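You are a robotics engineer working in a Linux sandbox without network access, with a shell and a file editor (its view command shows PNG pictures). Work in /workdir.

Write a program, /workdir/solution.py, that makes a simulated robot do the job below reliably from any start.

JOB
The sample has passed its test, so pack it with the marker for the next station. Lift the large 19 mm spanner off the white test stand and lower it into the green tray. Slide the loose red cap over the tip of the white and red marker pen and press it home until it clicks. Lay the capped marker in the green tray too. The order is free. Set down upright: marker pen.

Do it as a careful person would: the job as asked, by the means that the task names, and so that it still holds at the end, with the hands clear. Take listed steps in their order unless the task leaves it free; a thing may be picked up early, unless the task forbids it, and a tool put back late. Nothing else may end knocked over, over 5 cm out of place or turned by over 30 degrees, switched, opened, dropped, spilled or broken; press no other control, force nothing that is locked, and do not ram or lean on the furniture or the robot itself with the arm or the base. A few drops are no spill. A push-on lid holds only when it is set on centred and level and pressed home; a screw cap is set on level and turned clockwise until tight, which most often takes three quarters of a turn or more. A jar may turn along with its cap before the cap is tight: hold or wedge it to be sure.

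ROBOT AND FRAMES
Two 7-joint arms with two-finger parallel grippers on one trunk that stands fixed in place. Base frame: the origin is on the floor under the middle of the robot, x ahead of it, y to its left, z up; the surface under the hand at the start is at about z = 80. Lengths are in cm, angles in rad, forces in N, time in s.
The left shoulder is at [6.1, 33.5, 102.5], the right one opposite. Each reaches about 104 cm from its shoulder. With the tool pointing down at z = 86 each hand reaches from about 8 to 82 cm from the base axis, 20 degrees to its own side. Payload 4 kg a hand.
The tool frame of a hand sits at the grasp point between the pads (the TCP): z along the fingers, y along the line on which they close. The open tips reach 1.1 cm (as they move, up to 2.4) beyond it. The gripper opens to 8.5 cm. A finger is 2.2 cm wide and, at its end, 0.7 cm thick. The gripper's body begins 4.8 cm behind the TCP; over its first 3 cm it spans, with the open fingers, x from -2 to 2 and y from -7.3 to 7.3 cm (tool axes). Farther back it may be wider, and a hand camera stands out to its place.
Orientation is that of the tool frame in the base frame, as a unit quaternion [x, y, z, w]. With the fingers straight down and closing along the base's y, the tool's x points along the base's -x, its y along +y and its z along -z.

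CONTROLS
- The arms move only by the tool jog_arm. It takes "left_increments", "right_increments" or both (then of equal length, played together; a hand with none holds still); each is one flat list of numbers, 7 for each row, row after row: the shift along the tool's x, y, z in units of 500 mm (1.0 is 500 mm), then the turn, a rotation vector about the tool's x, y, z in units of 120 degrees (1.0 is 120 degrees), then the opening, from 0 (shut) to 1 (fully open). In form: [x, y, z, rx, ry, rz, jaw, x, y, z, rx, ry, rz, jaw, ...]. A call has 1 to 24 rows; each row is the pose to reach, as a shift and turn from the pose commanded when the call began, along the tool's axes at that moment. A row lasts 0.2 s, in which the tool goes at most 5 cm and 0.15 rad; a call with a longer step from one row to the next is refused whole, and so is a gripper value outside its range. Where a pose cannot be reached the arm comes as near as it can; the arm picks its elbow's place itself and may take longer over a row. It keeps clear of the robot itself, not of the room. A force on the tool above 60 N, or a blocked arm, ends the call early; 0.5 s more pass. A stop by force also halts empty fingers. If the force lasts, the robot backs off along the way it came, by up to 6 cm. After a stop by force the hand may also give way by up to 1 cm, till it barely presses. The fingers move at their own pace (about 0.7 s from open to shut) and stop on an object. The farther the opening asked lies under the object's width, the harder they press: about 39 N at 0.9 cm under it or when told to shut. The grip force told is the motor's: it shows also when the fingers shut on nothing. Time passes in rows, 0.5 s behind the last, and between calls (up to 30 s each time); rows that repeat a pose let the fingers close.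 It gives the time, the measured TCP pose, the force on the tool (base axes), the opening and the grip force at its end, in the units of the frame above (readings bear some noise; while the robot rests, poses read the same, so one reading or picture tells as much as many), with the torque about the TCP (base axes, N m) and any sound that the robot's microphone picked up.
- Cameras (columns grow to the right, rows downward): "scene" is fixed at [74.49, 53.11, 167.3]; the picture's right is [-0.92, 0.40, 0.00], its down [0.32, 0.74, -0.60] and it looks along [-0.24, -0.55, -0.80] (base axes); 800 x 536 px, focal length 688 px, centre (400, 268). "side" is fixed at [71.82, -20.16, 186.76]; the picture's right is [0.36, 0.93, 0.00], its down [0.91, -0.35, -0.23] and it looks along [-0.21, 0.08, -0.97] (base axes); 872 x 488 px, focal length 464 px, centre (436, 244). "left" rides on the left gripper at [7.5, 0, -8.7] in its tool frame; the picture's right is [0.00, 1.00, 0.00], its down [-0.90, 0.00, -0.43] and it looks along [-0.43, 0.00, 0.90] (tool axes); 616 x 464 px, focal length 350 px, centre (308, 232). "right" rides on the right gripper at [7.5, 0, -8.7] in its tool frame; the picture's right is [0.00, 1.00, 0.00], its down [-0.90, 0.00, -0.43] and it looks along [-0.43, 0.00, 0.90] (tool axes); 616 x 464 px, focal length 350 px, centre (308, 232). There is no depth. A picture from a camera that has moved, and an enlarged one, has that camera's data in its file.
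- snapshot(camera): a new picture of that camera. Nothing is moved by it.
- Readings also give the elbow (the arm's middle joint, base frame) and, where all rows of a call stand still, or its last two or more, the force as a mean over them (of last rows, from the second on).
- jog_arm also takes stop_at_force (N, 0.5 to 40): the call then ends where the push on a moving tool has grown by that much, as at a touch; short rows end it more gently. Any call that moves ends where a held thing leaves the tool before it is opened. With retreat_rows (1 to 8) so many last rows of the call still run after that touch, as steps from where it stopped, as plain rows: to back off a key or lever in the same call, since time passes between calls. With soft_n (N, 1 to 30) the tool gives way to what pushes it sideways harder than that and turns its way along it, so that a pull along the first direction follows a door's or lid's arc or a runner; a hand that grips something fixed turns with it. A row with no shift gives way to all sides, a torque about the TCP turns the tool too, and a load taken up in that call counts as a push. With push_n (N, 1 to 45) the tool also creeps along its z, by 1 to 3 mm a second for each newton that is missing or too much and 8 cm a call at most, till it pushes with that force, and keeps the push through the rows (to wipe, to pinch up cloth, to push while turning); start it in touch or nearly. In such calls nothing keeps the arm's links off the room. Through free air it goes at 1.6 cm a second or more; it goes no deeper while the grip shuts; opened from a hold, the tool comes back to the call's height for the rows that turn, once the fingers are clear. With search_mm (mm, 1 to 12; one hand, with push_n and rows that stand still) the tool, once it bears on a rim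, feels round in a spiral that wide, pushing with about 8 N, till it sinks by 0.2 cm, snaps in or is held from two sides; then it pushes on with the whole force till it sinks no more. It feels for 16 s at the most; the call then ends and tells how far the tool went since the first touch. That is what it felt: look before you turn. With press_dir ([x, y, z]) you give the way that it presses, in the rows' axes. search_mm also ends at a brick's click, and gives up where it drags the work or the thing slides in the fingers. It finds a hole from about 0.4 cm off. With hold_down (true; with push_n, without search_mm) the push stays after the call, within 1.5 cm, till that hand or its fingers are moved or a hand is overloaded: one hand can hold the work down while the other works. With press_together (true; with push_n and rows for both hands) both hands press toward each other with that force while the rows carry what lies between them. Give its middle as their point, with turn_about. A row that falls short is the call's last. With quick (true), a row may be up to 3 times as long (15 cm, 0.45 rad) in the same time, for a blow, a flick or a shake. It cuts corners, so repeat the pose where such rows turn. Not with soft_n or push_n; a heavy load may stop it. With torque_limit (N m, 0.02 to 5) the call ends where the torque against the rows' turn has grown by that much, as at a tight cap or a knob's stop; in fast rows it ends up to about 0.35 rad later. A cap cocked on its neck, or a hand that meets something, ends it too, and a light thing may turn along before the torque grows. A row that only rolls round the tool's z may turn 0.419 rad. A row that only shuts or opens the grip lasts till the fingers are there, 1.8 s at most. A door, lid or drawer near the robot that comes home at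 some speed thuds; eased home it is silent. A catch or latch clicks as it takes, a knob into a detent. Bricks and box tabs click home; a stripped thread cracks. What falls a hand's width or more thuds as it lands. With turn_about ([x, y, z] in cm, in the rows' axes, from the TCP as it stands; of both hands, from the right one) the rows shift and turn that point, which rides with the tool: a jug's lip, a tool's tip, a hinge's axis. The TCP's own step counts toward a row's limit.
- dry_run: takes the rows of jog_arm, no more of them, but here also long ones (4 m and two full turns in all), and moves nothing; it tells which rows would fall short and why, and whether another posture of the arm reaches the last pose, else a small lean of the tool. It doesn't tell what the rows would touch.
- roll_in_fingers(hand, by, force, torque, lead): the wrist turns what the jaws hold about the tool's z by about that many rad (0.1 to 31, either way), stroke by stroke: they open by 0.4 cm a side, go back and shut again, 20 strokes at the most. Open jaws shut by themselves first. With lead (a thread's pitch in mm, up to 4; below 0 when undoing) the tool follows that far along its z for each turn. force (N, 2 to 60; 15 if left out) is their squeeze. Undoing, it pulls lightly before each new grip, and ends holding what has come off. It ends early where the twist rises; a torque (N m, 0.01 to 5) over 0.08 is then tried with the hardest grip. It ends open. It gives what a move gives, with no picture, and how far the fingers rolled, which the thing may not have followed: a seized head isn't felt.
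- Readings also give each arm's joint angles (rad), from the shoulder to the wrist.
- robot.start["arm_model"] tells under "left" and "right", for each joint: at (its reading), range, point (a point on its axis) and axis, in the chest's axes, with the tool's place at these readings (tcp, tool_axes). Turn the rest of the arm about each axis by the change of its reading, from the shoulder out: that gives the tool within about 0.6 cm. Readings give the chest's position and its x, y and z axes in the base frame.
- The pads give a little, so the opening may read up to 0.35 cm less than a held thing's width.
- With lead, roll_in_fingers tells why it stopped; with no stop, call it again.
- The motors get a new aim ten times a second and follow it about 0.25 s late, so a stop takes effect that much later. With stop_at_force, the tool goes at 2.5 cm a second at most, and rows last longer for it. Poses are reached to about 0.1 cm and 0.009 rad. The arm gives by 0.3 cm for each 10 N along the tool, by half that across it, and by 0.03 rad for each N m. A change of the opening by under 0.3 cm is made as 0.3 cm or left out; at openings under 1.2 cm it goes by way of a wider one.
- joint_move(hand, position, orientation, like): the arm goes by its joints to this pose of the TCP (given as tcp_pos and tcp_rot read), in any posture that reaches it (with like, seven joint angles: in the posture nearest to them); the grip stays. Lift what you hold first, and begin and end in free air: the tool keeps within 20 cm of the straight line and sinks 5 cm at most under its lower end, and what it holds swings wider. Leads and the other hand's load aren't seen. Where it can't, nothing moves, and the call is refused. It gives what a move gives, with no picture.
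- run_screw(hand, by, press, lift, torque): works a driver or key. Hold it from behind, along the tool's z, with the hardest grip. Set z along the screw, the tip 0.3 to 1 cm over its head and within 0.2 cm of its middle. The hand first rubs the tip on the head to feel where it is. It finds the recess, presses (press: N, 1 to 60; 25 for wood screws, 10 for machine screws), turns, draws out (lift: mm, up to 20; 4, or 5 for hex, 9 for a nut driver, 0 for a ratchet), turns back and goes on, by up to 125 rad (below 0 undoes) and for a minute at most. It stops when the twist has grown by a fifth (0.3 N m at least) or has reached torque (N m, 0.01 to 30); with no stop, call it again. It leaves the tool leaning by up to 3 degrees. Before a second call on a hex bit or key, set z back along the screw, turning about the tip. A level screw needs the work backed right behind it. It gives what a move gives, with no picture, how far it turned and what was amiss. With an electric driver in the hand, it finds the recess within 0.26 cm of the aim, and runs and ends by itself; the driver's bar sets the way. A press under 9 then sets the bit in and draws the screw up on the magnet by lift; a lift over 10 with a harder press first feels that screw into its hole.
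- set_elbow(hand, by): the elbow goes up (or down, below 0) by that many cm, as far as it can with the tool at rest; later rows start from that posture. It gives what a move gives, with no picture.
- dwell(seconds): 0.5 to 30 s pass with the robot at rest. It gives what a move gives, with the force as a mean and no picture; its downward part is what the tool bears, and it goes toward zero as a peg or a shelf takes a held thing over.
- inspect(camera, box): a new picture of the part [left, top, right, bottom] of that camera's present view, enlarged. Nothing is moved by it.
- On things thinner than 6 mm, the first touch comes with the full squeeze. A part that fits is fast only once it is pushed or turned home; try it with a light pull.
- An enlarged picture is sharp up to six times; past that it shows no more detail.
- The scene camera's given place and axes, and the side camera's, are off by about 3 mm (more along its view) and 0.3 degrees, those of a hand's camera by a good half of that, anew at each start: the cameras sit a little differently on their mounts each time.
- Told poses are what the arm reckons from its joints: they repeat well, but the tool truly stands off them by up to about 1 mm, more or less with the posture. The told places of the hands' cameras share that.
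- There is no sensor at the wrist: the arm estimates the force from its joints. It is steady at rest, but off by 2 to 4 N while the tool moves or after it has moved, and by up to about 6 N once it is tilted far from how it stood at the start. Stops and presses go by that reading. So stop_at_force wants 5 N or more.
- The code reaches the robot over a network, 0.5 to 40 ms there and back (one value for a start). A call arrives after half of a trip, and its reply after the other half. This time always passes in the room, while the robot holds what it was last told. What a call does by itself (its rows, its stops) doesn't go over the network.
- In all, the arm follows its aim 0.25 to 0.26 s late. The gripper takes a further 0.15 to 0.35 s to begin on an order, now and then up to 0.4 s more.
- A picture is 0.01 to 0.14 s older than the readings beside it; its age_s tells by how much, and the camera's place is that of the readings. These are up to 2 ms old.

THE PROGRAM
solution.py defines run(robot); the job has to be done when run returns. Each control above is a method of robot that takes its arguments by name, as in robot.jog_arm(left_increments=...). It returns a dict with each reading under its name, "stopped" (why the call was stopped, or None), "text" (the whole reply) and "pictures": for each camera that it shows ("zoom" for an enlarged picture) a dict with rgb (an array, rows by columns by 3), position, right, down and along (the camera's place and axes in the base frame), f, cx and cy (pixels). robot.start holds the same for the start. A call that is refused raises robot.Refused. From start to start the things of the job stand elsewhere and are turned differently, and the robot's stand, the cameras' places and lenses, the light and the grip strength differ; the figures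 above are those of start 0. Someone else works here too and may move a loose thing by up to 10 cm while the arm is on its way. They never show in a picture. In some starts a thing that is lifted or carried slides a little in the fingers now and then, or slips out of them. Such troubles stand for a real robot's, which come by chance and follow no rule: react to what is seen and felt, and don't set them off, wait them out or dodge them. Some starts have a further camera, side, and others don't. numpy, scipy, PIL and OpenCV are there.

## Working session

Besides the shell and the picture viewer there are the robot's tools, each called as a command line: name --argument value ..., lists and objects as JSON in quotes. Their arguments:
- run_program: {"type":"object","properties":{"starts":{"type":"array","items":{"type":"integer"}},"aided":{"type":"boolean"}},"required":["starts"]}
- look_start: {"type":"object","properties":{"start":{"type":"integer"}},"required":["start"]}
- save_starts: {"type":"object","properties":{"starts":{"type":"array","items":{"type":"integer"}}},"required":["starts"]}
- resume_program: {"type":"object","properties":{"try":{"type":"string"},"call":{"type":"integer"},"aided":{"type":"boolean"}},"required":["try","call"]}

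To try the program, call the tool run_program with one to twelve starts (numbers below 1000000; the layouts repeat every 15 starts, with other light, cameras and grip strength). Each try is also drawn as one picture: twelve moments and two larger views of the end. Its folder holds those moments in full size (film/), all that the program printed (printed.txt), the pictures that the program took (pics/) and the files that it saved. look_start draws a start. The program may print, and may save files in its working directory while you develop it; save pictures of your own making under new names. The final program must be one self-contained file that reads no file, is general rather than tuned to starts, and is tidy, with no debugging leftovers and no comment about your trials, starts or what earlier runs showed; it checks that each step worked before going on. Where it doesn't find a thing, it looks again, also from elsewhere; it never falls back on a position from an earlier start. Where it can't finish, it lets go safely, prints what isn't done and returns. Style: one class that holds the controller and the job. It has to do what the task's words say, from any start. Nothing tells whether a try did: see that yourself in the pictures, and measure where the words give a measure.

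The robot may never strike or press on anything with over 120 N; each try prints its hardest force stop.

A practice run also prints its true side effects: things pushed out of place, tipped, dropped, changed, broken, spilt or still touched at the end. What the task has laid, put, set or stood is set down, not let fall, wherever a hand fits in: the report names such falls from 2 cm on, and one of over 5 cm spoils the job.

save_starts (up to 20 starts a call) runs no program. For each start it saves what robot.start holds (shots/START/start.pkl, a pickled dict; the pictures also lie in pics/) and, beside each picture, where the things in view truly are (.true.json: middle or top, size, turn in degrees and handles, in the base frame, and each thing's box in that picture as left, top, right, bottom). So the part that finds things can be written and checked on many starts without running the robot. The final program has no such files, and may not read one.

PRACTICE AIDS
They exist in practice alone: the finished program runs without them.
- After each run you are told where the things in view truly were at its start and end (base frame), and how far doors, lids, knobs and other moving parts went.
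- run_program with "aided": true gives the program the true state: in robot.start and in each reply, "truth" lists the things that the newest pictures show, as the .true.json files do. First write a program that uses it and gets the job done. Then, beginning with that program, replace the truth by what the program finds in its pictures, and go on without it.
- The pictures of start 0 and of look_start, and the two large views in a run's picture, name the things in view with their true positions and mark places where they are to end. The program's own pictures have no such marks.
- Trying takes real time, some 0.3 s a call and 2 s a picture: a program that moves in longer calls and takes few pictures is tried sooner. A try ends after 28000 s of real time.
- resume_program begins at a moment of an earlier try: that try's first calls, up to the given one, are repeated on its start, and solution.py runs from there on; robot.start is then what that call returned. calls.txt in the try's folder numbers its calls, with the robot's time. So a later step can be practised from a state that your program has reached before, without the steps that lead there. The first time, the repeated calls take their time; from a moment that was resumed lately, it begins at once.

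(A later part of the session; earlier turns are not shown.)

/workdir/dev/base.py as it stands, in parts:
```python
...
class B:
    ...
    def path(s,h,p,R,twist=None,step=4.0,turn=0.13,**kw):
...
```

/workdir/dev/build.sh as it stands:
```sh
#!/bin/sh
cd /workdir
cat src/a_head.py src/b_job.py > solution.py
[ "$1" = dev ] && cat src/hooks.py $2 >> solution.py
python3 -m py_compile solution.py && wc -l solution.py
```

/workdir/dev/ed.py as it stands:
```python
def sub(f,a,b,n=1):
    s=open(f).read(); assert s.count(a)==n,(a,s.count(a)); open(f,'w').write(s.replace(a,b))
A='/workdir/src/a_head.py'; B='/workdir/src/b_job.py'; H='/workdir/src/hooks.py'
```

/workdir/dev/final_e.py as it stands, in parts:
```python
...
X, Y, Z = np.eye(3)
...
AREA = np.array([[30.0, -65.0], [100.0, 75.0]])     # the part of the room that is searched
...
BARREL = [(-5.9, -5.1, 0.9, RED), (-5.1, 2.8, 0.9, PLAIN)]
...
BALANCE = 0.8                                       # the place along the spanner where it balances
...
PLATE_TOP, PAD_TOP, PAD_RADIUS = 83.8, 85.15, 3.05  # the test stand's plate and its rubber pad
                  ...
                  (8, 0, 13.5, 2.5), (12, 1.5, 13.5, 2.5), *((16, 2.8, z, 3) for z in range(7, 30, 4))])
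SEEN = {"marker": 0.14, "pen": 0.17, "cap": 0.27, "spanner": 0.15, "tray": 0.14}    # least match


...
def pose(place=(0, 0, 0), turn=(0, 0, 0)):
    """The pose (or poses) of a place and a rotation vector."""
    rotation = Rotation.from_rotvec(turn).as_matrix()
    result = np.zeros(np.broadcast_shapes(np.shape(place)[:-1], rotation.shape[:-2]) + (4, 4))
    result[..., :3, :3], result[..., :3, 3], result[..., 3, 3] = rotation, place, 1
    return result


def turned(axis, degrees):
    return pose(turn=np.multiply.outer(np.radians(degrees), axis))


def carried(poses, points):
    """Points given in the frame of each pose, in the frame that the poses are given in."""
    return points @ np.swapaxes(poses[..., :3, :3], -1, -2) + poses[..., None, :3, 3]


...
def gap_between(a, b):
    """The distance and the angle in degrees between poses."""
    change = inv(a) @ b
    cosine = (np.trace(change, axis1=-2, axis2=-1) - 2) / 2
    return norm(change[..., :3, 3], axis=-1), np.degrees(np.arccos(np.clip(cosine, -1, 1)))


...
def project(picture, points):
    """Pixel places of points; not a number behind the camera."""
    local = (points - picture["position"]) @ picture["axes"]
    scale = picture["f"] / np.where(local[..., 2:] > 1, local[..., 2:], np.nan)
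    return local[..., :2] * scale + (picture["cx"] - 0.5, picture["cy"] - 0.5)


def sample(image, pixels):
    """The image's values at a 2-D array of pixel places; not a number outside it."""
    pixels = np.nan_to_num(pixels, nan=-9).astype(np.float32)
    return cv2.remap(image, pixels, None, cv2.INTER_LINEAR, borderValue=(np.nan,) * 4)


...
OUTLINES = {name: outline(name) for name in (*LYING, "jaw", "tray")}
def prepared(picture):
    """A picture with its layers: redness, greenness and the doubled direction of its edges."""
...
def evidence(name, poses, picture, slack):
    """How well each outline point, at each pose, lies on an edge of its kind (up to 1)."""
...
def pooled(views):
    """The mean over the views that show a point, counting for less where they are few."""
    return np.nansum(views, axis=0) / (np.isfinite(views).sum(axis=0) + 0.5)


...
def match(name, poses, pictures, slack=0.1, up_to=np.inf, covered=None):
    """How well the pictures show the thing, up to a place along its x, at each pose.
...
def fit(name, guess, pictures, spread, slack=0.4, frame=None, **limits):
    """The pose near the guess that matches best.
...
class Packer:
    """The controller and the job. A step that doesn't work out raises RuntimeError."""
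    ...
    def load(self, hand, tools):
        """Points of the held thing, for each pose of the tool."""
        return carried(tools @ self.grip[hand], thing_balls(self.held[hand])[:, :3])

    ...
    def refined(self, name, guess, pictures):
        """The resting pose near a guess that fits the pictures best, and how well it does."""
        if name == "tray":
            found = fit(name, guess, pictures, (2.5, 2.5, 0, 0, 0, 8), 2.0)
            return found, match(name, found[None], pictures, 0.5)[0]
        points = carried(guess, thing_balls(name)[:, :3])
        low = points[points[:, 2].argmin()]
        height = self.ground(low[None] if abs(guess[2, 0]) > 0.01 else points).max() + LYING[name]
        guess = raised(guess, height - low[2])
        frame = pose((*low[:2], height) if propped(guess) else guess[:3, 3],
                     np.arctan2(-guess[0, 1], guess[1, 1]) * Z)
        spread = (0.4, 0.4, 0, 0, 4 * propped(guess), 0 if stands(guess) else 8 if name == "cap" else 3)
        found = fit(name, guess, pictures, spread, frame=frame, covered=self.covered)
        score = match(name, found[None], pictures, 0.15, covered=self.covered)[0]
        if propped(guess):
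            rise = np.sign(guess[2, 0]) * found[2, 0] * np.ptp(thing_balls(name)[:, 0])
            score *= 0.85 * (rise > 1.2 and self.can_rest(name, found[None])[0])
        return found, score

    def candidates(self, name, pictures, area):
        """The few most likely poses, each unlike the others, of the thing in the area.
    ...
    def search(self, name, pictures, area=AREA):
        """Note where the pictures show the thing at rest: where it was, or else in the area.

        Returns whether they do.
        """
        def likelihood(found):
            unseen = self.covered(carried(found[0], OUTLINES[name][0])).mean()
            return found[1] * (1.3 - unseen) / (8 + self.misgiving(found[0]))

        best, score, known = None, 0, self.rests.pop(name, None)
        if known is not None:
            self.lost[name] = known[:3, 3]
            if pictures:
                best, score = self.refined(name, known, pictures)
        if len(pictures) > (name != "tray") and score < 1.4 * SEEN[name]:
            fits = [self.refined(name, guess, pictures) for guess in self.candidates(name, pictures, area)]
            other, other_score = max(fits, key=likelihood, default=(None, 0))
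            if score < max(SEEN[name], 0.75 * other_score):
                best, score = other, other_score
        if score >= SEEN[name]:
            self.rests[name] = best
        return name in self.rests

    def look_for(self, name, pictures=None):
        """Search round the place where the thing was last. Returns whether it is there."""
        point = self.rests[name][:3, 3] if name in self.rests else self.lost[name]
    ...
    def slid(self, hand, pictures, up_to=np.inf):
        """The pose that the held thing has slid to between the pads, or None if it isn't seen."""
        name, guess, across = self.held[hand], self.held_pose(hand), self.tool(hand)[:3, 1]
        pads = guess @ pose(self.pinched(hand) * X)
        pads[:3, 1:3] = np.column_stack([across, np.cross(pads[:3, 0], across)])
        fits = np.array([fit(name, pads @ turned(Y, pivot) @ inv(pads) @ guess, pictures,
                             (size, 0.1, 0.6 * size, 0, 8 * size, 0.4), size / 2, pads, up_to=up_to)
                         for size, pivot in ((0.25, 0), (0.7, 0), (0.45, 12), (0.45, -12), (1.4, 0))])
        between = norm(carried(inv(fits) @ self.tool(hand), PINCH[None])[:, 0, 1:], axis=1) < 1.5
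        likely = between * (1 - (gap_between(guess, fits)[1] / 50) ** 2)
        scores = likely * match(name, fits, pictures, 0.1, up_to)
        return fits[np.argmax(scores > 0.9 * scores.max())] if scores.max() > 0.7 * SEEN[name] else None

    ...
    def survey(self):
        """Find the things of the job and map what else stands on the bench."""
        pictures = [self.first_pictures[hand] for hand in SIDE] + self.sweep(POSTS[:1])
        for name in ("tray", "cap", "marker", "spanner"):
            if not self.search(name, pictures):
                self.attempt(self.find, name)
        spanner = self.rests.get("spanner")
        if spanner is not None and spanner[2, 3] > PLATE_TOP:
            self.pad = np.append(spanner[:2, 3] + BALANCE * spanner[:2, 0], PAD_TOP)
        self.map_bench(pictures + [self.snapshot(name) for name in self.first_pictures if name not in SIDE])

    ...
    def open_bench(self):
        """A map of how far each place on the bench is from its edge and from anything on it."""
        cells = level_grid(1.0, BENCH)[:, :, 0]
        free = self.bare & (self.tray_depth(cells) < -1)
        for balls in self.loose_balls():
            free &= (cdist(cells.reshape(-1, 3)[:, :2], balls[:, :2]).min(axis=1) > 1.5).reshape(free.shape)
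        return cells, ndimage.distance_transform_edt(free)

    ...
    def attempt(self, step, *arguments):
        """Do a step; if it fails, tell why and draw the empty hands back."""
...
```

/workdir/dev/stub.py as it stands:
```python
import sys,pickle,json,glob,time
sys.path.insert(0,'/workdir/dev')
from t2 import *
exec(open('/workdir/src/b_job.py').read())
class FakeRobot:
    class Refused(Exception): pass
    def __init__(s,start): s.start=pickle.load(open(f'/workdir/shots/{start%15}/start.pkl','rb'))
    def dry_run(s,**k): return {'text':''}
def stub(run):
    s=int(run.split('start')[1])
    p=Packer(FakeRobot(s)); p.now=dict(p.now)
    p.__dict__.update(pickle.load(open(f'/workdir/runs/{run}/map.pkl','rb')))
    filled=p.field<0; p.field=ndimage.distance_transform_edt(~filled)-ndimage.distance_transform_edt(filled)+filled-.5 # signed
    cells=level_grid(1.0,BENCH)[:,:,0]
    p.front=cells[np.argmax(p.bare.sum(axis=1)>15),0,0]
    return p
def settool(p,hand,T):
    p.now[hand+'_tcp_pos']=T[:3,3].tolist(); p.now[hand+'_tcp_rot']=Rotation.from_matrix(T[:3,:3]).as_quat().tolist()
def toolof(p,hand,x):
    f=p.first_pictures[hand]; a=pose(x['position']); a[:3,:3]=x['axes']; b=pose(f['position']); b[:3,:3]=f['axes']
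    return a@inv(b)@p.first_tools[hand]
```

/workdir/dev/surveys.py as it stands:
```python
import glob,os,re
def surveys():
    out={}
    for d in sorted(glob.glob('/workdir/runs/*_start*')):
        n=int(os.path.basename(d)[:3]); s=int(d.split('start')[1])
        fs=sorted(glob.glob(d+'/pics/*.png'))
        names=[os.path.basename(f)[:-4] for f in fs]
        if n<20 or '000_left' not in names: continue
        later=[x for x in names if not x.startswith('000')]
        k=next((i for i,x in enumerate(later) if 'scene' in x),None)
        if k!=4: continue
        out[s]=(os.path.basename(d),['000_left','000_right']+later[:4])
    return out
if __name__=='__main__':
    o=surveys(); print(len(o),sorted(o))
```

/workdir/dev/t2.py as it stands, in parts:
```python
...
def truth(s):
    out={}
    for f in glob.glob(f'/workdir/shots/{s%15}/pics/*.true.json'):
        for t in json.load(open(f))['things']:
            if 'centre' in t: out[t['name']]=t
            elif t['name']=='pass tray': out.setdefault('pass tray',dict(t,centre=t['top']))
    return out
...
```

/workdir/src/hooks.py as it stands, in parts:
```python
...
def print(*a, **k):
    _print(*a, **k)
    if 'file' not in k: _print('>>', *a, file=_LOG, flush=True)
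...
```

```bash
cd /workdir/dev; cat > t34.py <<'E'
from stub import *
from surveys import surveys
R=[r for r in sum((pickle.load(open(f'/tmp/t33_{i}.pkl','rb')) for i in (0,1)),[]) if r['name']=='marker']
S=surveys(); name='marker'
points,_,_,parts=OUTLINES[name]
for s in sorted(S):
    run,names=S[s]
    pcs=[prepared(PP.load(f'/workdir/runs/{run}/pics/{n}.png')) for n in names]
    m=np.array(truth(s)['marker pen']['centre'])
    for r in R:
        if r['s']!=s: continue
        f=r['pose']; r['rel']=f[:3,3]-m
        views=np.array([evidence(name,f[None],x,.15) for x in pcs])
        pv=pooled(views)[0]; r['parts']=[pv[parts==k].mean() for k in range(4)]
        pts=np.array([(x,y,0) for x in (-5.5,) for y in (-.5,0,.5)]+[(x,0,0) for x in np.linspace(-4,4,9)])
        red=np.array([sample(x['layers'][0],project(x,carried(f,pts))[None])[0,:,0] for x in pcs])
        rgb=np.array([sample(x['rgb'].astype(np.float32),project(x,carried(f,pts))[None])[0] for x in pcs])
        r['red']=red; r['rgb']=rgb; r['level']=[np.median(x['rgb']) for x in pcs]
pickle.dump(R,open('/tmp/t34.pkl','wb'))
for kind in ('true','flip','decoy'):
    rs=[r for r in R if r['kind']==kind and r['A']>.12]
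    print(kind,len(rs)); print(np.round(np.percentile([r['parts'] for r in rs],(0,5,50,95,100),axis=0),2))
import collections
c=collections.defaultdict(list)
for r in R:
    if r['kind']=='decoy' and r['A']>.12: c[tuple(np.round(r['rel']/3).astype(int)*3)+(int(round(np.degrees(np.arctan2(r['pose'][1,0],r['pose'][0,0]))/20)*20),)].append(r['A'])
for k,v in sorted(c.items(),key=lambda kv:-max(kv[1])): print([int(a) for a in k],len(v),round(max(v),2))
E
python3 t34.py
```

```text
true 94
[[0.13 0.28 0.16 0.06]
 [0.25 0.29 0.2  0.07]
 [0.43 0.39 0.31 0.15]
 [0.55 0.52 0.38 0.27]
 [0.6  0.57 0.43 0.34]]
flip 89
[[0.03 0.2  0.13 0.11]
 [0.04 0.24 0.16 0.14]
 [0.07 0.31 0.2  0.22]
 [0.12 0.37 0.26 0.28]
 [0.13 0.4  0.28 0.3 ]]
decoy 161
[[0.   0.02 0.04 0.  ]
 [0.   0.05 0.1  0.  ]
 [0.11 0.17 0.19 0.16]
 [0.22 0.24 0.34 0.29]
 [0.3  0.29 0.4  0.34]]
[24, -6, 6, -180] 34 0.25
[24, -6, 6, 0] 81 0.23
[30, 63, 0, 40] 1 0.21
[24, -6, 6, 180] 6 0.2
[24, -6, 6, 20] 3 0.19
[30, -6, 0, 0] 2 0.18
[-6, -9, 6, 0] 2 0.18
[27, 63, 0, 40] 1 0.16
[-6, -6, 0, 80] 11 0.16
[27, -6, 6, 0] 5 0.16
[-6, -12, 6, 0] 2 0.15
[27, -6, 6, 180] 2 0.15
[42, -6, 0, 60] 1 0.15
[30, 66, 0, 40] 1 0.15
[27, -6, 6, -180] 3 0.15
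[27, -6, 6, -160] 1 0.14
[24, -6, 6, -160] 1 0.14
[30, -6, 0, 180] 1 0.13
[24, -9, 6, -180] 2 0.12
[12, 6, 6, 80] 1 0.12
```

```bash
cd /workdir/dev; cat > t35.py <<'E'
import os; os.environ['OMP_NUM_THREADS']='1'
from stub import *
from surveys import surveys
cv2.setNumThreads(1)
part=int(sys.argv[1]); out=[]
for k,(s,(run,names)) in enumerate(sorted(surveys().items())):
    if k%2!=part: continue
    pcs=[prepared(PP.load(f'/workdir/runs/{run}/pics/{n}.png')) for n in names]
    p=Packer(FakeRobot(s)); tr=truth(s); m=np.array(tr['marker pen']['centre'])
    p.pad=np.array((m[0]+16.4,m[1]-21.8,PAD_TOP))
    name='marker'
    for g in p.candidates(name,pcs,AREA)[:4]:
        f,sc=p.refined(name,g,pcs)
        near=norm(f[:3,3]-m)<1.5
        kind='true' if near and f[0,0]>.95 else 'flip' if near else 'decoy'
        r=dict(s=s,name=name,kind=kind,pose=f,A=sc,rel=f[:3,3]-m)
        for key,sl,up in (('tail',.15,2.8),('tailw',.3,2.8),('neck',.15,4.9),('neckw',.3,4.9),('half',.15,0),('halfw',.3,0)):
            r[key]=match(name,f[None],pcs,sl,up)[0]
        r['geo']=np.sqrt(max(r['A']*r['tail'],0))
        out.append(r)
    pickle.dump(out,open(f'/tmp/t35_{part}.pkl','wb'))
E
(python3 t35.py 0 & python3 t35.py 1; wait) 2>&1 | tail -5
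cat > t35s.py <<'E'
import pickle,numpy as np
R=sum((pickle.load(open(f'/tmp/t35_{i}.pkl','rb')) for i in (0,1)),[])
name='marker'
for key in ('A','tail','tailw','neck','neckw','half','halfw','geo'):
        rows=[]
        for s in sorted({r['s'] for r in R}):
            g=lambda k:max([r[key] for r in R if r['s']==s and r['name']==name and r['kind']==k],default=0)
            rows.append((s,g('true'),g('flip'),g('decoy')))
        a=np.array(rows); ratio=a[:,1]/np.maximum(a[:,2:].max(1),1e-3); o=np.argsort(ratio)[:4]
        print(name,key,'true',np.round(np.percentile(a[:,1],(0,5,50)),2),'flip',np.round(np.percentile(a[:,2],(50,95,100)),2),'decoy',np.round(np.percentile(a[:,3],(50,95,100)),2),'worst ratio',[(int(a[i,0]),round(float(ratio[i]),2)) for i in o])
for r in sorted([r for r in R if r['kind']=='decoy'],key=lambda r:-r['tail'])[:6]: print(r['s'],np.round(r['rel']),{k:round(float(r[k]),2) for k in ('A','tail','neck')})
E
python3 t35s.py
```

```text
marker A true [0.15 0.22 0.29] flip [0.18 0.22 0.23] decoy [0.1  0.16 0.21] worst ratio [(416, 0.97), (404, 1.24), (110, 1.28), (402, 1.33)]
marker tail true [0.2  0.29 0.41] flip [0.15 0.2  0.22] decoy [0.09 0.16 0.22] worst ratio [(416, 1.38), (412, 1.75), (307, 1.77), (311, 1.79)]
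marker tailw true [0.26 0.34 0.46] flip [0.16 0.21 0.22] decoy [0.09 0.19 0.25] worst ratio [(46, 1.71), (416, 1.74), (412, 1.84), (43, 1.89)]
marker neck true [0.19 0.27 0.37] flip [0.17 0.21 0.23] decoy [0.11 0.17 0.22] worst ratio [(416, 1.09), (15, 1.57), (232, 1.58), (229, 1.63)]
marker neckw true [0.24 0.31 0.41] flip [0.18 0.22 0.24] decoy [0.11 0.18 0.25] worst ratio [(416, 1.32), (232, 1.62), (412, 1.68), (307, 1.71)]
marker half true [0.2  0.29 0.42] flip [0.14 0.19 0.2 ] decoy [0.09 0.18 0.25] worst ratio [(416, 1.49), (43, 1.63), (311, 1.71), (46, 1.74)]
marker halfw true [0.26 0.33 0.46] flip [0.14 0.2  0.21] decoy [0.1  0.21 0.3 ] worst ratio [(46, 1.44), (43, 1.63), (211, 1.81), (412, 1.85)]
marker geo true [0.17 0.26 0.34] flip [0.17 0.21 0.22] decoy [0.09 0.15 0.2 ] worst ratio [(416, 1.16), (307, 1.61), (412, 1.62), (221, 1.69)]
43 [ -6. -10.   5.] {'A': 0.18, 'tail': 0.22, 'neck': 0.17}
46 [ -6. -11.   5.] {'A': 0.14, 'tail': 0.21, 'neck': 0.15}
211 [ -6. -11.   5.] {'A': 0.15, 'tail': 0.21, 'neck': 0.17}
309 [29. 64.  0.] {'A': 0.21, 'tail': 0.18, 'neck': 0.22}
403 [-6. -9.  5.] {'A': 0.12, 'tail': 0.16, 'neck': 0.1}
421 [-6. -5.  0.] {'A': 0.16, 'tail': 0.15, 'neck': 0.14}
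```

```bash
cd /workdir; grep "search marker" runs/055_start42/log.txt | cut -c1-170; ls runs/055_start42/pics/*.png | xargs -n1 basename | tr '\n' ' ' | cut -c1-600; echo; cat runs/0[3-5]*/log.txt | grep "look_in_hand right" | grep "e0.0\|marker\|true" | head -0; cat runs/0[45]*/log.txt | grep "sight_joint" | awk '{print $4}' | sort | uniq -c;  cat runs/0[45]*/log.txt | grep "look_in_hand" | awk '{print $4,$5}' | sort | uniq -c; grep "look_in_hand right\|sight_joint" runs/055_start42/log.txt | cut -c1-230 | head
```

```text
#14 19s search marker (61.86 -2.09 80.90 h0.0 e0.0) [0.34, 0.19, 0.14, 0.13] n6 true ([61.9, -1.9, 80.9], -90.0, 90, 14) cpu 2.8
#31 58s search marker (61.90 -2.09 80.90 h0.0 e0.0) [0.4] n1 true ([61.9, -1.9, 80.9], -90.0, 90, 31) cpu 0.1
#33 60s search marker (61.84 -2.10 80.90 h0.0 e0.0) [0.34] n1 true ([61.9, -1.9, 80.9], -90.0, 90, 33) cpu 0.1
#50 80s search marker (57.51 -2.22 80.90 h12.5 e0.0) [0.48, 0.24, 0.12, 0.12] n3 true ([57.5, -2.1, 80.9], -77.0, 90, 50) cpu 0.9
#53 85s search marker (57.53 -2.22 80.90 h12.6 e0.0) [0.41] n1 true ([57.5, -2.1, 80.9], -77.0, 90, 53) cpu 0.1
#55 87s search marker (57.49 -2.23 80.90 h12.6 e0.0) [0.34] n1 true ([57.5, -2.1, 80.9], -77.0, 90, 55) cpu 0.1
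000_left.png 000_right.png 000_scene.png 000_side.png 005_left.png 008_left.png 013_right.png 016_right.png 017_scene.png 018_side.png 022_left.png 024_left.png 036_right.png 039_right.png 052_right.png 055_right.png 059_right.png 062_right.png 065_right.png 076_right.png 081_right.png 082_left.png 084_right.png 085_left.png 092_left.png 102_left.png 103_right.png 113_left.png 114_right.png 122_right.png 125_right.png 131_right.png 136_zoom.png 137_right.png 152_left.png 154_left.png 168_right.png 171_right.png 174_right.png 180_left.png 182_left.png 189_right.png 192_right.png 195_right.png 2

     30 False
    124 True
      1 left False
    117 left True
    162 right True
#64 101s look_in_hand right True grip (-0.39 0.00 1.55 h0.0 e1.0) at (57.18 -2.08 87.44 h119.9 e33.8) [] true ([57.2, -2.1, 87.4], 22.0, 55, 64) cpu 0.3
#69 107s sight_joint True [10.45 -0.16 -0.05] tilt [-0.8 -1.3] L (0.32 0.00 1.80 h-180.0 e-76.2) R (-0.40 0.00 1.69 h0.0 e-0.4) [] cpu 0.7
#72 108s sight_joint True [ 9.67  0.05 -0.01] tilt [ 0.4 -0.4] L (0.30 0.00 1.86 h180.0 e-76.0) R (-0.68 0.00 1.66 h0.0 e-0.6) [] cpu 0.8
#111 172s look_in_hand right True grip (-3.96 0.00 1.57 h180.0 e8.9) at (78.21 -22.86 88.58 h-82.7 e1.2) [] true ([78.3, -22.9, 88.0], -82.0, 0, 111) cpu 0.3
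#116 181s look_in_hand right True grip (-3.92 0.00 1.75 h180.0 e11.7) at (58.07 -1.01 83.78 h-89.1 e-2.9) [] true ([58.2, -1.0, 83.3], -89.0, 4, 116) cpu 0.5
```

```bash
cd /workdir/dev; cat > t36.py <<'E'
from stub import *
import re,os
rows=[]
for d in sorted(glob.glob('/workdir/runs/0[3-5]*_start*')):
    if not os.path.exists(d+'/log.txt') or not os.path.exists(d+'/map.pkl'): continue
    calls=[l.split() for l in open(d+'/calls.txt')]
    shots=[int(c[0]) for c in calls if c[-1] in('snapshot','inspect')]
    files=[f for f in sorted(glob.glob(d+'/pics/*.png'),key=lambda f:int(os.path.basename(f).split('_')[0])) if not os.path.basename(f).startswith('000')]
    if len(files)!=len(shots) or 'REFUSED' in open(d+'/log.txt').read(): continue
    try: p=stub(os.path.basename(d))
    except Exception as e: continue
    for l in open(d+'/log.txt'):
        m=re.match(r'#(\d+) \d+s search marker \(([-\d.]+) ([-\d.]+) ([-\d.]+) h([-\d.]+) e([-\d.]+)\) (\[.*?\]) n(\d) true \(\[(.*?)\], ([-\d.]+)',l)
        if not m or m[8]=='6': continue
        n=int(m[1]); k=int(m[8]); pcs=[prepared(PP.load(f)) for f,c in zip(files,shots) if c<=n and n-c<14][-k:]
        T=pose([float(m[i]) for i in (2,3,4)])@turned(Z,float(m[5]))@turned(Y,-float(m[6]))
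        err=norm(T[:3,3]-np.array(eval(m[9])))
        Fl=fit('marker',T@turned(Z,180),pcs,(.4,.4,0,0,0,3))
        rows.append((os.path.basename(d),n,k,round(err,1),*[round(float(match('marker',P[None],pcs,.15,u,covered=p.covered)[0]),2) for P in (T,Fl) for u in (np.inf,2.8)]))
print(len(rows))
a=np.array([r[3:] for r in rows]); ok=a[:,0]<1
print(np.percentile(a[ok,1:],(0,2,10,50,90,100),axis=0))
for r in sorted(rows,key=lambda r:r[5])[:10]: print(r)
print([r for r in rows if r[3]>=1])
E
python3 t36.py
```

```text
133
[[0.27   0.29   0.11   0.05  ]
 [0.2964 0.3128 0.1164 0.06  ]
 [0.31   0.34   0.14   0.132 ]
 [0.37   0.41   0.19   0.17  ]
 [0.42   0.538  0.22   0.19  ]
 [0.54   0.6    0.25   0.23  ]]
('047_start41', 49, 1, np.float64(0.3), 0.31, 0.29, 0.13, 0.15)
('055_start400', 75, 1, np.float64(0.1), 0.31, 0.29, 0.13, 0.15)
('055_start408', 49, 1, np.float64(0.1), 0.31, 0.3, 0.13, 0.16)
('042_start320', 49, 1, np.float64(0.2), 0.32, 0.32, 0.14, 0.13)
('042_start323', 58, 1, np.float64(0.2), 0.31, 0.32, 0.14, 0.15)
('055_start42', 55, 1, np.float64(0.1), 0.34, 0.32, 0.15, 0.19)
('035_start230', 34, 1, np.float64(0.1), 0.32, 0.33, 0.16, 0.16)
('046_start27', 76, 1, np.float64(0.1), 0.34, 0.33, 0.14, 0.17)
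('046_start50', 49, 1, np.float64(0.5), 0.31, 0.33, 0.15, 0.18)
('047_start22', 50, 1, np.float64(0.3), 0.31, 0.33, 0.14, 0.16)
[]
```

```bash
cd /workdir/dev; python3 - <<'E'
from ed import *
sub(A, """SEEN = {"marker": 0.14, "pen": 0.17, "cap": 0.27, "spanner": 0.15, "tray": 0.14}    # least match
""", """# The least match at which a thing counts as seen: at rest, and in a hand.
SEEN = {"marker": 0.2, "pen": 0.17, "cap": 0.27, "spanner": 0.15, "tray": 0.14}
SEEN_HELD = {"marker": 0.1, "pen": 0.12, "cap": 0.19, "spanner": 0.105}
""")
sub(B, "scores.max() > 0.7 * SEEN[name]", "scores.max() > SEEN_HELD[name]")
sub(B, """        score = match(name, found[None], pictures, 0.15, covered=self.covered)[0]
""", """        telling = BARREL[-1][1] if name == "marker" else np.inf     # a red wire may pass for its thin nib
        score = match(name, found[None], pictures, 0.15, telling, self.covered)[0]
""")
sub(B, """        for name in ("tray", "cap", "marker", "spanner"):
            if not self.search(name, pictures):
                self.attempt(self.find, name)
        spanner = self.rests.get("spanner")
        if spanner is not None and spanner[2, 3] > PLATE_TOP:
            self.pad = np.append(spanner[:2, 3] + BALANCE * spanner[:2, 0], PAD_TOP)
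""", """        for name in ("tray", "spanner", "cap", "marker"):
            if not self.search(name, pictures):
                self.attempt(self.find, name)
            if name == "spanner" and name in self.rests and self.rests[name][2, 3] > PLATE_TOP:
                self.pad = np.append(carried(self.rests[name], BALANCE * X[None])[0, :2], PAD_TOP)
""")
E
cat > t37.py <<'E'
import os; os.environ['OMP_NUM_THREADS']='1'
from stub import *
from surveys import surveys
cv2.setNumThreads(1)
part=int(sys.argv[1]); out=[]
for k,(s,(run,names)) in enumerate(sorted(surveys().items())):
    if k%2!=part: continue
    pcs=[prepared(PP.load(f'/workdir/runs/{run}/pics/{n}.png')) for n in names]
    p=Packer(FakeRobot(s)); tr=truth(s); m=np.array(tr['marker pen']['centre'])
    p.first_pictures={'left':pcs[0],'right':pcs[1]}
    fixed={}
    for n in ('scene','side'):
        fs=sorted(f for f in glob.glob(f'/workdir/runs/{run}/pics/*_{n}.png') if '/000_' not in f)
        if fs: fixed[n]=p.first_pictures[n]=prepared(PP.load(fs[0]))
    p.sweep=lambda posts: pcs[2:]; p.snapshot=lambda n: fixed[n]
    finds=[]; p.find=lambda n: finds.append(n); sc={}
    plain=p.refined
    def spy(name,g,pics):
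        r=plain(name,g,pics); sc.setdefault(name,[]).append(r); return r
    p.refined=spy
    p.survey()
    true=dict(marker=m,cap=m+(-6,-10.1,1.3),spanner=m+(16.3,-21,4.7),tray=np.append(np.array(tr['pass tray']['centre'])[:2],80))
    r=dict(s=s,finds=finds,bare=int(p.bare.sum()),front=p.front,free=p.open_bench()[1][:, 50:80].max())
    for n,c in true.items():
        if n in p.rests:
            r[n]=norm(p.rests[n][:3,3]-c)
            same=[v for T,v in sc[n] if gap_between(T,p.rests[n])[0]<2.5 and (gap_between(T,p.rests[n])[1]<30 or n in('tray','cap'))]
            oth=[v for T,v in sc[n] if not(gap_between(T,p.rests[n])[0]<2.5 and (gap_between(T,p.rests[n])[1]<30 or n in('tray','cap')))]
            r[n+'_s']=max(same); r[n+'_o']=max(oth,default=0)
            if n=='marker' and p.rests[n][0,0]<.9 or n=='spanner' and p.rests[n][1,0]>-.9: r[n]+=100
    out.append(r)
    pickle.dump(out,open(f'/tmp/t37_{part}.pkl','wb'))
E
cat > t37s.py <<'E'
import pickle,numpy as np
R=sum((pickle.load(open(f'/tmp/t37_{i}.pkl','rb')) for i in (0,1)),[])
print(len(R),[(r['s'],r['finds']) for r in R if r['finds']])
for n in ('tray','spanner','cap','marker'):
    rs=[r for r in R if n in r]
    print(n,'err',[(r['s'],round(float(r[n]),1)) for r in sorted(rs,key=lambda r:-r[n])[:3]],'score',[(r['s'],round(float(r[n+'_s']),2)) for r in sorted(rs,key=lambda r:r[n+'_s'])[:3]],'ratio',[(r['s'],round(float(r[n+'_s']/r[n+'_o']),2)) for r in sorted(rs,key=lambda r:r[n+'_s']/max(r[n+'_o'],1e-3))[:4] if r[n+'_o']>0])
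print('bare',[(r['s'],r['bare']) for r in sorted(R,key=lambda r:r['bare'])[:5]],np.median([r['bare'] for r in R]))
print('free',[(r['s'],round(float(r['free']),1)) for r in sorted(R,key=lambda r:r['free'])[:5]])
print('front',sorted({(r['s']%15,int(r['front'])) for r in R}))
E
(python3 t37.py 0 & python3 t37.py 1; wait) 2>&1 | tail -5; python3 t37s.py
```

```text
90 [(416, ['marker'])]
tray err [(406, 0.5), (211, 0.5), (125, 0.5)] score [(211, 0.25), (46, 0.25), (406, 0.27)] ratio []
spanner err [(416, 0.5), (308, 0.5), (320, 0.4)] score [(320, 0.19), (414, 0.19), (221, 0.2)] ratio [(320, 1.3), (221, 1.46), (309, 1.53), (423, 1.53)]
cap err [(415, 0.4), (409, 0.4), (218, 0.4)] score [(218, 0.28), (114, 0.28), (416, 0.29)] ratio [(323, 1.63), (233, 1.83), (221, 2.52), (52, 2.84)]
marker err [(409, 0.5), (421, 0.4), (402, 0.3)] score [(35, 0.27), (125, 0.28), (218, 0.28)] ratio [(412, 1.75), (307, 1.77), (311, 1.79), (43, 1.85)]
bare [(311, 3293), (110, 3295), (412, 3413), (105, 3431), (210, 3498)] 4060.5
free [(20, 7.0), (40, 7.0), (50, 7.0), (109, 7.0), (111, 7.0)]
front [(0, 46), (1, 51), (2, 46), (3, 46), (4, 46), (4, 47), (5, 46), (6, 51), (6, 52), (7, 41), (7, 42), (8, 41), (9, 41), (10, 41), (10, 42), (11, 41), (12, 46), (13, 51), (14, 46)]
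```

```bash
cd /workdir/dev; python3 - <<'E'
from ed import *
sub(B, """            self.rests[name] = best
        return name in self.rests
""", """            self.rests[name] = best
        elif best is not None:      # worth a closer look, if there is no other hint
            self.lost.setdefault(name, best[:3, 3])
        return name in self.rests
""")
E
cd ..; dev/build.sh dev
```

```text
1588 solution.py
```

run_program --starts '[416,419,413]' --aided true

```text
start 416: the program ran to its end; ended at 243 s after 191 calls; force stops 0; side effects: none; picture: runs/057_start416/film.png
truly, at the start (base frame, cm): spanner middle [73.2, -22.9, 85.6], turned -82.0 degrees; pass tray top [50.9, 14.7, 80.4], turned -177.0 degrees; marker pen middle [56.9, -1.9, 80.9], turned -90.0 degrees; pass tray middle [50.9, 14.7, 83.0], turned -177.0 degrees; handwheel middle [52.4, -75.0, 100.9], turned to -0.0 degrees (shut -1350.0, open 1560.0); anvil middle [52.8, -75.0, 112.9], slid to -0.0 (shut -3.0, open 3.5); stop key middle [68.7, 10.0, 87.9], slid to -0.0 (shut 0.0, open 0.2); list key middle [68.5, 6.3, 87.9], slid to -0.0 (shut 0.0, open 0.2); save key middle [68.4, 10.0, 85.7], slid to -0.0 (shut 0.0, open 0.2); start key middle [68.3, 8.1, 85.7], slid to -0.0 (shut 0.0, open 0.2); mode key middle [68.3, 6.3, 85.7], slid to -0.0 (shut 0.0, open 0.2); end point knob middle [67.5, 3.2, 86.3], turned to 0.0 degrees (shut -60.0, open 60.0); left tilt foot middle [68.4, 20.5, 81.9], turned to -0.0 degrees (shut 0.0, open 95.0); balance knob middle [67.4, -3.3, 86.5], turned to 0.0 degrees (shut -120.0, open 120.0); marker cap middle [50.9, -12.0, 82.2], turned -90.0 degrees; right tilt foot middle [67.7, -4.3, 81.9], turned to -0.0 degrees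 (shut 0.0, open 95.0)
truly, at the end (base frame, cm): spanner middle [50.9, 14.8, 80.9], turned -29.0 degrees; pass tray top [50.9, 14.7, 80.4], turned -177.0 degrees; marker pen middle [60.2, 21.2, 86.3], turned 31.0 degrees; bottle cap middle [59.7, -33.0, 88.8], turned -98.0 degrees; bottle cap middle [60.2, -28.0, 88.8], turned -123.0 degrees; marker cap middle [60.1, 21.2, 91.4], turned -100.0 degrees; chrome electrolyte bottle middle [59.7, -33.0, 84.7], turned -98.0 degrees; water beaker middle [59.0, -38.3, 83.1], turned -138.0 degrees; test cell middle [76.3, -25.4, 97.1], slid to -0.2 (shut -0.2, open 0.4); waste beaker middle [58.5, -44.6, 83.1], turned -140.0 degrees; nickel electrolyte bottle middle [60.2, -28.0, 84.7], turned -123.0 degrees; test head middle [82.0, -23.6, 101.9], slid to 9.0 (shut 0.0, open 10.0); rubber pad middle [72.5, -23.8, 84.5], turned -90.0 degrees; left tilt foot middle [68.4, 20.5, 81.9], turned to -0.0 degrees (shut 0.0, open 95.0); anvil middle [52.8, -75.0, 112.9], slid to -0.0 (shut -3.0, open 3.5); handwheel middle [52.4, -75.0, 100.9], turned to -0.0 degrees (shut -1350.0, open 1560.0)
truly, parts that move: handwheel turns from -1350 (shut) to 1560 (open) degrees: -0 at the start, -0 to -0 on the way, -0 at the end; anvil slides from -30 (shut) to 35 (open) mm: -0 at the start, -0 to -0 on the way, -0 at the end; stop key slides from 0 (shut) to 2 (open) mm: -0 at the start, -0 to -0 on the way, -0 at the end; list key slides from 0 (shut) to 2 (open) mm: -0 at the start, -0 to -0 on the way, -0 at the end; save key slides from 0 (shut) to 2 (open) mm: -0 at the start, -0 to -0 on the way, -0 at the end; start key slides from 0 (shut) to 2 (open) mm: -0 at the start, -0 to -0 on the way, -0 at the end; mode key slides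 from 0 (shut) to 2 (open) mm: -0 at the start, -0 to -0 on the way, -0 at the end; end point knob turns from -60 (shut) to 60 (open) degrees: 0 at the start, 0 to 0 on the way, 0 at the end
Setback: the right arm didn't get there (out of reach).
Setback: the right arm didn't get there (out of reach).
Done.
calls 191 pictures 36 time 243.1

start 419: the program ran to its end; ended at 306 s after 209 calls; force stops 0; side effects: none; picture: runs/057_start419/film.png
truly, at the start (base frame, cm): spanner middle [78.2, -27.9, 85.6], turned -82.0 degrees; pass tray top [66.0, 35.0, 80.4], turned -95.0 degrees; marker pen middle [61.9, -6.9, 80.9], turned -90.0 degrees; stop key middle [73.7, 5.0, 87.9], slid to -0.0 (shut 0.0, open 0.2); left tilt foot middle [73.4, 15.5, 81.9], turned to -0.0 degrees (shut 0.0, open 95.0); save key middle [73.4, 5.0, 85.7], slid to -0.0 (shut 0.0, open 0.2); pass tray middle [66.0, 35.0, 83.0], turned -95.0 degrees; start key middle [73.3, 3.1, 85.7], slid to -0.0 (shut 0.0, open 0.2); end point knob middle [72.5, -1.9, 86.3], turned to 0.0 degrees (shut -60.0, open 60.0); anvil middle [57.8, -80.0, 112.9], slid to -0.0 (shut -3.0, open 3.5); handwheel middle [57.4, -80.0, 100.9], turned to -0.0 degrees (shut -1350.0, open 1560.0); balance knob middle [72.4, -8.3, 86.5], turned to 0.0 degrees (shut -120.0, open 120.0); right tilt foot middle [72.7, -9.3, 81.9], turned to -0.0 degrees (shut 0.0, open 95.0); marker cap middle [55.9, -17.0, 82.2], turned -90.0 degrees; thickness meter middle [85.2, 2.8, 84.9], turned -92.0 degrees; waste beaker middle [63.5, -49.6, 83.1], turned -140.0 degrees
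truly, at the end (base frame, cm): spanner middle [65.9, 35.7, 80.9], turned -62.0 degrees; pass tray top [66.2, 35.1, 80.4], turned -94.0 degrees; marker pen middle [72.9, 44.6, 86.3], turned 46.0 degrees; bottle cap middle [64.7, -38.0, 88.8], turned -98.0 degrees; bottle cap middle [65.2, -33.0, 88.8], turned -123.0 degrees; marker cap middle [72.9, 44.7, 91.4], turned -169.0 degrees; chrome electrolyte bottle middle [64.7, -38.0, 84.7], turned -98.0 degrees; nickel electrolyte bottle middle [65.2, -33.0, 84.7], turned -123.0 degrees; water beaker middle [64.0, -43.4, 83.1], turned -138.0 degrees; test cell middle [81.3, -30.4, 97.1], slid to -0.2 (shut -0.2, open 0.4); waste beaker middle [63.5, -49.6, 83.1], turned -140.0 degrees; pass tray middle [66.2, 35.1, 83.0], turned -94.0 degrees; test head middle [87.0, -28.7, 101.9], slid to 9.0 (shut 0.0, open 10.0); rubber pad middle [77.5, -28.8, 84.5], turned -90.0 degrees; pipette plunger middle [76.0, 55.8, 81.5], slid to -0.0 (shut 0.0, open 1.5); left tilt foot middle [73.4, 15.5, 81.9], turned to -0.0 degrees (shut 0.0, open 95.0)
truly, parts that move: stop key slides from 0 (shut) to 2 (open) mm: -0 at the start, -0 to -0 on the way, -0 at the end; left tilt foot turns from 0 (shut) to 95 (open) degrees: -0 at the start, -0 to -0 on the way, -0 at the end; save key slides from 0 (shut) to 2 (open) mm: -0 at the start, -0 to -0 on the way, -0 at the end; start key slides from 0 (shut) to 2 (open) mm: -0 at the start, -0 to -0 on the way, -0 at the end; end point knob turns from -60 (shut) to 60 (open) degrees: 0 at the start, 0 to 0 on the way, 0 at the end; anvil slides from -30 (shut) to 35 (open) mm: -0 at the start, -0 to -0 on the way, -0 at the end; handwheel turns from -1350 (shut) to 1560 (open) degrees: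 -0 at the start, -0 to -0 on the way, -0 at the end; balance knob turns from -120 (shut) to 120 (open) degrees: 0 at the start, 0 to 0 on the way, 0 at the end
Setback: the cap slipped out of the left hand.
Setback: the spanner slipped out of the left hand.
Done.
calls 209 pictures 45 time 305.7

start 413: the program ran to its end; ended at 294 s after 228 calls; force stops 0; side effects: marker/cap tipped; marker/cap on the floor; picture: runs/057_start413/film.png
truly, at the start (base frame, cm): spanner middle [73.2, -27.9, 85.6], turned -82.0 degrees; pass tray top [51.6, 24.6, 80.4], turned -99.0 degrees; marker pen middle [56.9, -6.9, 80.9], turned -90.0 degrees; pass tray middle [51.6, 24.6, 83.0], turned -99.0 degrees; anvil middle [52.8, -80.0, 112.9], slid to -0.0 (shut -3.0, open 3.5); handwheel middle [52.4, -80.0, 100.9], turned to -0.0 degrees (shut -1350.0, open 1560.0); stop key middle [68.7, 5.0, 87.9], slid to -0.0 (shut 0.0, open 0.2); save key middle [68.4, 5.0, 85.7], slid to -0.0 (shut 0.0, open 0.2); list key middle [68.5, 1.3, 87.9], slid to -0.0 (shut 0.0, open 0.2); start key middle [68.3, 3.1, 85.7], slid to -0.0 (shut 0.0, open 0.2); left tilt foot middle [68.4, 15.5, 81.9], turned to -0.0 degrees (shut 0.0, open 95.0); mode key middle [68.3, 1.3, 85.7], slid to -0.0 (shut 0.0, open 0.2); end point knob middle [67.5, -1.9, 86.3], turned to 0.0 degrees (shut -60.0, open 60.0); balance knob middle [67.4, -8.3, 86.5], turned to 0.0 degrees (shut -120.0, open 120.0); marker cap middle [50.9, -17.0, 82.2], turned -90.0 degrees; waste beaker middle [58.5, -49.6, 83.1], turned -140.0 degrees
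truly, at the end (base frame, cm): spanner middle [51.5, 24.9, 80.9], turned -67.0 degrees; pass tray top [51.6, 24.6, 80.4], turned -99.0 degrees; marker pen middle [54.1, -6.8, 80.9], turned -25.0 degrees; bottle cap middle [59.7, -38.0, 88.8], turned -98.0 degrees; bottle cap middle [60.2, -33.0, 88.8], turned -123.0 degrees; test cell middle [76.3, -30.4, 97.1], slid to -0.2 (shut -0.2, open 0.4); chrome electrolyte bottle middle [59.7, -38.0, 84.7], turned -98.0 degrees; nickel electrolyte bottle middle [60.2, -33.0, 84.7], turned -123.0 degrees; water beaker middle [59.0, -43.4, 83.1], turned -138.0 degrees; test head middle [82.0, -28.7, 101.9], slid to 9.0 (shut 0.0, open 10.0); waste beaker middle [58.5, -49.6, 83.1], turned -140.0 degrees; rubber pad middle [72.6, -28.8, 84.5], turned -90.0 degrees; pass tray middle [51.6, 24.6, 83.0], turned -99.0 degrees; pipette plunger middle [71.0, 55.8, 81.5], slid to -0.0 (shut 0.0, open 1.5); test stand middle [79.1, -24.7, 94.4], turned -90.0 degrees; left tilt foot middle [68.4, 15.5, 81.9], turned to -0.0 degrees (shut 0.0, open 95.0)
truly, parts that move: anvil slides from -30 (shut) to 35 (open) mm: -0 at the start, -0 to -0 on the way, -0 at the end; handwheel turns from -1350 (shut) to 1560 (open) degrees: -0 at the start, -0 to -0 on the way, -0 at the end; stop key slides from 0 (shut) to 2 (open) mm: -0 at the start, -0 to -0 on the way, -0 at the end; save key slides from 0 (shut) to 2 (open) mm: -0 at the start, -0 to -0 on the way, -0 at the end; list key slides from 0 (shut) to 2 (open) mm: -0 at the start, -0 to -0 on the way, -0 at the end; start key slides from 0 (shut) to 2 (open) mm: -0 at the start, -0 to -0 on the way, -0 at the end; left tilt foot turns from 0 (shut) to 95 (open) degrees: -0 at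 the start, -0 to -0 on the way, -0 at the end; mode key slides from 0 (shut) to 2 (open) mm: -0 at the start, -0 to -0 on the way, -0 at the end
Setback: the cap slipped out of the left hand.
Setback: the cap slipped out of the left hand.
Setback: the cap wasn't found.
Setback: the cap wasn't found.
Not done: the cap is not on the marker; the marker does not stand in the tray.
calls 228 pictures 53 time 294.5
```

```bash
cd /workdir; grep -v "^   #.*dry" runs/057_start413/log.txt | cut -c1-215 | sed -n 1,45p; echo; grep -n -B4 -A1 "out of reach)" runs/057_start416/log.txt | cut -c1-220
```

```text
#16 28s search tray (51.74 24.43 80.00 h80.8 e0.0) [0.41, 0.41, 0.41, 0.41] n6 true ([51.6, 24.6, 83.0], -99.0, 0, 16) cpu 1.2
#16 28s search spanner (72.90 -28.22 85.65 h-82.8 e0.0) [0.21, 0.13, 0.11, 0.1] n6 true ([73.2, -27.9, 85.6], -82.0, 0, 16) cpu 5.7
#16 28s search cap NOT SEEN [0.25, 0.11, 0.11, 0.11] n6 true ([50.9, -17.0, 82.2], -90.0, 0, 16) cpu 0.6
#25 44s search cap (50.65 -17.35 82.20 h0.0 e90.0) [0.53, 0.15, 0.15, 0.15] n3 true ([50.9, -17.0, 82.2], -90.0, 0, 25) cpu 0.3
#25 44s search marker (57.16 -6.99 80.90 h0.3 e0.0) [0.28, 0.12, 0.08, 0.06] n6 true ([56.9, -6.9, 80.9], -90.0, 90, 25) cpu 1.7
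#27 44s survey pad [ 72.99564479 -29.01287735  85.15      ] cpu 11.0
#32 54s search cap (51.13 -17.12 82.20 h0.0 e90.0) [0.54] n1 true ([50.9, -17.0, 82.2], -90.0, 0, 32) cpu 0.1
#34 56s search cap (51.12 -17.09 82.20 h0.0 e90.0) [0.56] n1 true ([50.9, -17.0, 82.2], -90.0, 0, 34) cpu 0.1
#34 56s close_in left cap tool (51.26 -16.84 84.16 h60.0 e-15.0) z [-0.13 -0.22 -0.97] in thing [ 1.96  0.25 -0.14] crowd 0.00 cpu 0.2
   #36 jog left ['stop_at_force'] [51.25, -16.87, 84.1] F [0.8, 0.5, 1.3] w 4.03 
#38 62s seize left cap (51.12 -17.09 82.20 h0.0 e90.0) z [-0.13 -0.23 -0.97] F [0.7, 0.4, 1.4] w 1.95 cpu 0.0
#39 63s pick left cap True grip (0.25 0.00 2.08 h180.0 e-75.0) w 1.95 cpu 0.4
   #41 jog left [] [52.94, -13.25, 92.03] F [0.6, 0.0, 0.3] w 0.0 stopped in row 6 (left hand): the held thing left the tool
>> Setback: the cap slipped out of the left hand.
#52 79s search cap (51.83 -19.54 80.90 h-45.1 e0.0) [0.66, 0.66, 0.66, 0.66] n3 true ([51.9, -19.3, 80.8], 45.0, 90, 52) cpu 0.4
#57 88s search cap (52.01 -19.40 80.90 h-44.3 e0.0) [0.54] n1 true ([51.9, -19.3, 80.8], 45.0, 90, 57) cpu 0.1
   hollow 0.47 [-28. -16.  32.]
#57 88s find_mouth (52.01 -19.40 80.90 h-44.3 e0.0) true ([51.9, -19.3, 80.8], 45.0, 90, 57) cpu 0.3
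#60 92s search cap (51.95 -19.24 80.90 h-44.9 e0.0) [0.54] n1 true ([51.9, -19.3, 80.8], 45.0, 90, 60) cpu 0.1
#62 94s search cap (51.98 -19.23 80.90 h-44.8 e0.0) [0.54] n1 true ([51.9, -19.3, 80.8], 45.0, 90, 62) cpu 0.1
#62 94s close_in left cap tool (52.09 -19.34 82.53 h-44.8 e5.0) z [ 0.06 -0.06 -1.  ] in thing [0.16 0.   1.63] crowd 0.00 cpu 0.2
   #64 jog left ['stop_at_force'] [52.04, -19.33, 82.5] F [-2.4, 0.7, 0.1] w 4.03 
#66 100s seize left cap (51.98 -19.23 80.90 h-44.8 e0.0) z [ 0.06 -0.05 -1.  ] F [-1.4, -0.4, 1.0] w 1.77 cpu 0.0
#67 102s pick left cap True grip (-0.36 0.00 1.62 h-0.0 e4.7) w 1.77 cpu 1.6
#73 112s search marker (56.56 -7.18 80.90 h0.1 e0.0) [0.42] n1 true ([56.9, -6.9, 80.9], -90.0, 90, 73) cpu 0.1
#75 114s search marker (56.60 -7.17 80.90 h0.1 e0.0) [0.34] n1 true ([56.9, -6.9, 80.9], -90.0, 90, 75) cpu 0.1
#75 114s close_in right marker tool (55.96 -7.17 82.53 h0.1 e5.0) z [ 0.09  0.   -1.  ] in thing [-0.64  0.    1.63] crowd 0.00 cpu 0.3
   #77 jog right ['stop_at_force'] [55.92, -7.16, 82.53] F [-0.3, -0.9, -1.2] w 4.0 
#79 120s seize right marker (56.60 -7.17 80.90 h0.1 e0.0) z [ 0.09 -0.   -1.  ] F [0.3, -0.5, -0.3] w 1.77 cpu 0.0
#80 121s pick right marker True grip (0.52 0.00 1.68 h0.0 e5.0) w 1.77 cpu 0.7
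#80 121s meeting (53.59 -16.44 87.97 h60.0 e20.0) right z [-0.24  0.58 -0.78] left z [ 0.87 -0.22 -0.44] cpu 1.4
#83 126s look_in_hand right True grip (0.41 0.00 2.07 h-0.0 e7.1) at (53.41 -16.35 87.57 h60.9 e18.3) [] true ([53.7, -16.2, 88.0], -23.0, 70, 83) cpu 0.3
   #86 jog left [] [55.82, 2.94, 91.23] F [-1.9, 0.0, -1.2] w 0.0 stopped in row 10 (left hand): the held thing left the tool
>> Setback: the cap slipped out of the left hand.
#100 147s search cap NOT SEEN [0.01, -0.0, 0.01, -0.0] n3 true ([52.7, 16.0, 84.3], 45.0, 90, 83) cpu 0.4
#106 153s search cap NOT SEEN [] n2 true ([52.7, 16.0, 84.3], 45.0, 90, 83) cpu 0.0
#118 164s search cap NOT SEEN [0.18, 0.15, 0.2, 0.02] n4 true ([52.7, 16.0, 84.3], 45.0, 90, 83) cpu 0.5
>> Setback: the cap wasn't found.
#131 174s search cap NOT SEEN [-0.0, 0.01, -0.0, 0.01] n3 true ([52.7, 16.0, 84.3], 45.0, 90, 83) cpu 0.3
#137 179s search cap NOT SEEN [] n2 true ([52.7, 16.0, 84.3], 45.0, 90, 83) cpu 0.0
#149 190s search cap NOT SEEN [0.14, 0.17, 0.19, 0.02] n4 true ([52.7, 16.0, 84.3], 45.0, 90, 83) cpu 0.5
>> Setback: the cap wasn't found.
#152 194s look_in_hand right True grip (0.41 0.00 2.21 h-0.0 e7.7) at (53.95 -7.05 84.29 h60.1 e-0.5) [] true ([54.2, -6.7, 84.7], -30.0, 88, 152) cpu 0.3
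   #155 jog right ['stop_at_force'] [53.64, -7.57, 84.48] F [-1.7, -1.6, 0.4] w 1.77 
   #156 jog right ['stop_at_force'] [53.68, -7.55, 82.84] F [0.4, -2.4, 1.1] w 1.77 stopped in row 16 (right hand): touch

78-   #147 jog right ['stop_at_force'] [51.9, -8.85, 84.19] F [2.3, 1.3, -1.4] w 1.64 
79-   #148 jog right ['stop_at_force'] [51.86, -8.85, 82.8] F [2.1, 1.0, 1.6] w 1.64 stopped in row 13 (right hand): touch
80-   #149 jog right ['stop_at_force'] [51.86, -8.85, 82.79] F [2.6, 0.8, 1.8] w 1.64 stopped in row 4 (right hand): touch
81-   #152 jog right [] [51.13, -8.56, 85.91] F [1.7, -0.1, -0.5] w 4.08 right hand out of reach, approached as far as the arm can: row 4 (row 4: joint 1 at its end (1 is at the shoulder); short by 1.0 cm and 0.0 rad)
82:>> Setback: the right arm didn't get there (out of reach).
83-   #154 jog right [] [51.28, -8.54, 85.29] F [3.0, 0.0, -1.3] w 4.08 right hand out of reach, approached as far as the arm can: row 3 (row 3: joint 1 at its end (1 is at the shoulder); short by 1.2 cm and 0.0 rad)
84:>> Setback: the right arm didn't get there (out of reach).
85-#160 197s search spanner (52.25 -12.93 80.50 h-88.6 e0.0) [0.21] n1 true ([52.4, -13.2, 80.5], -89.0, 0, 160) cpu 0.1
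```

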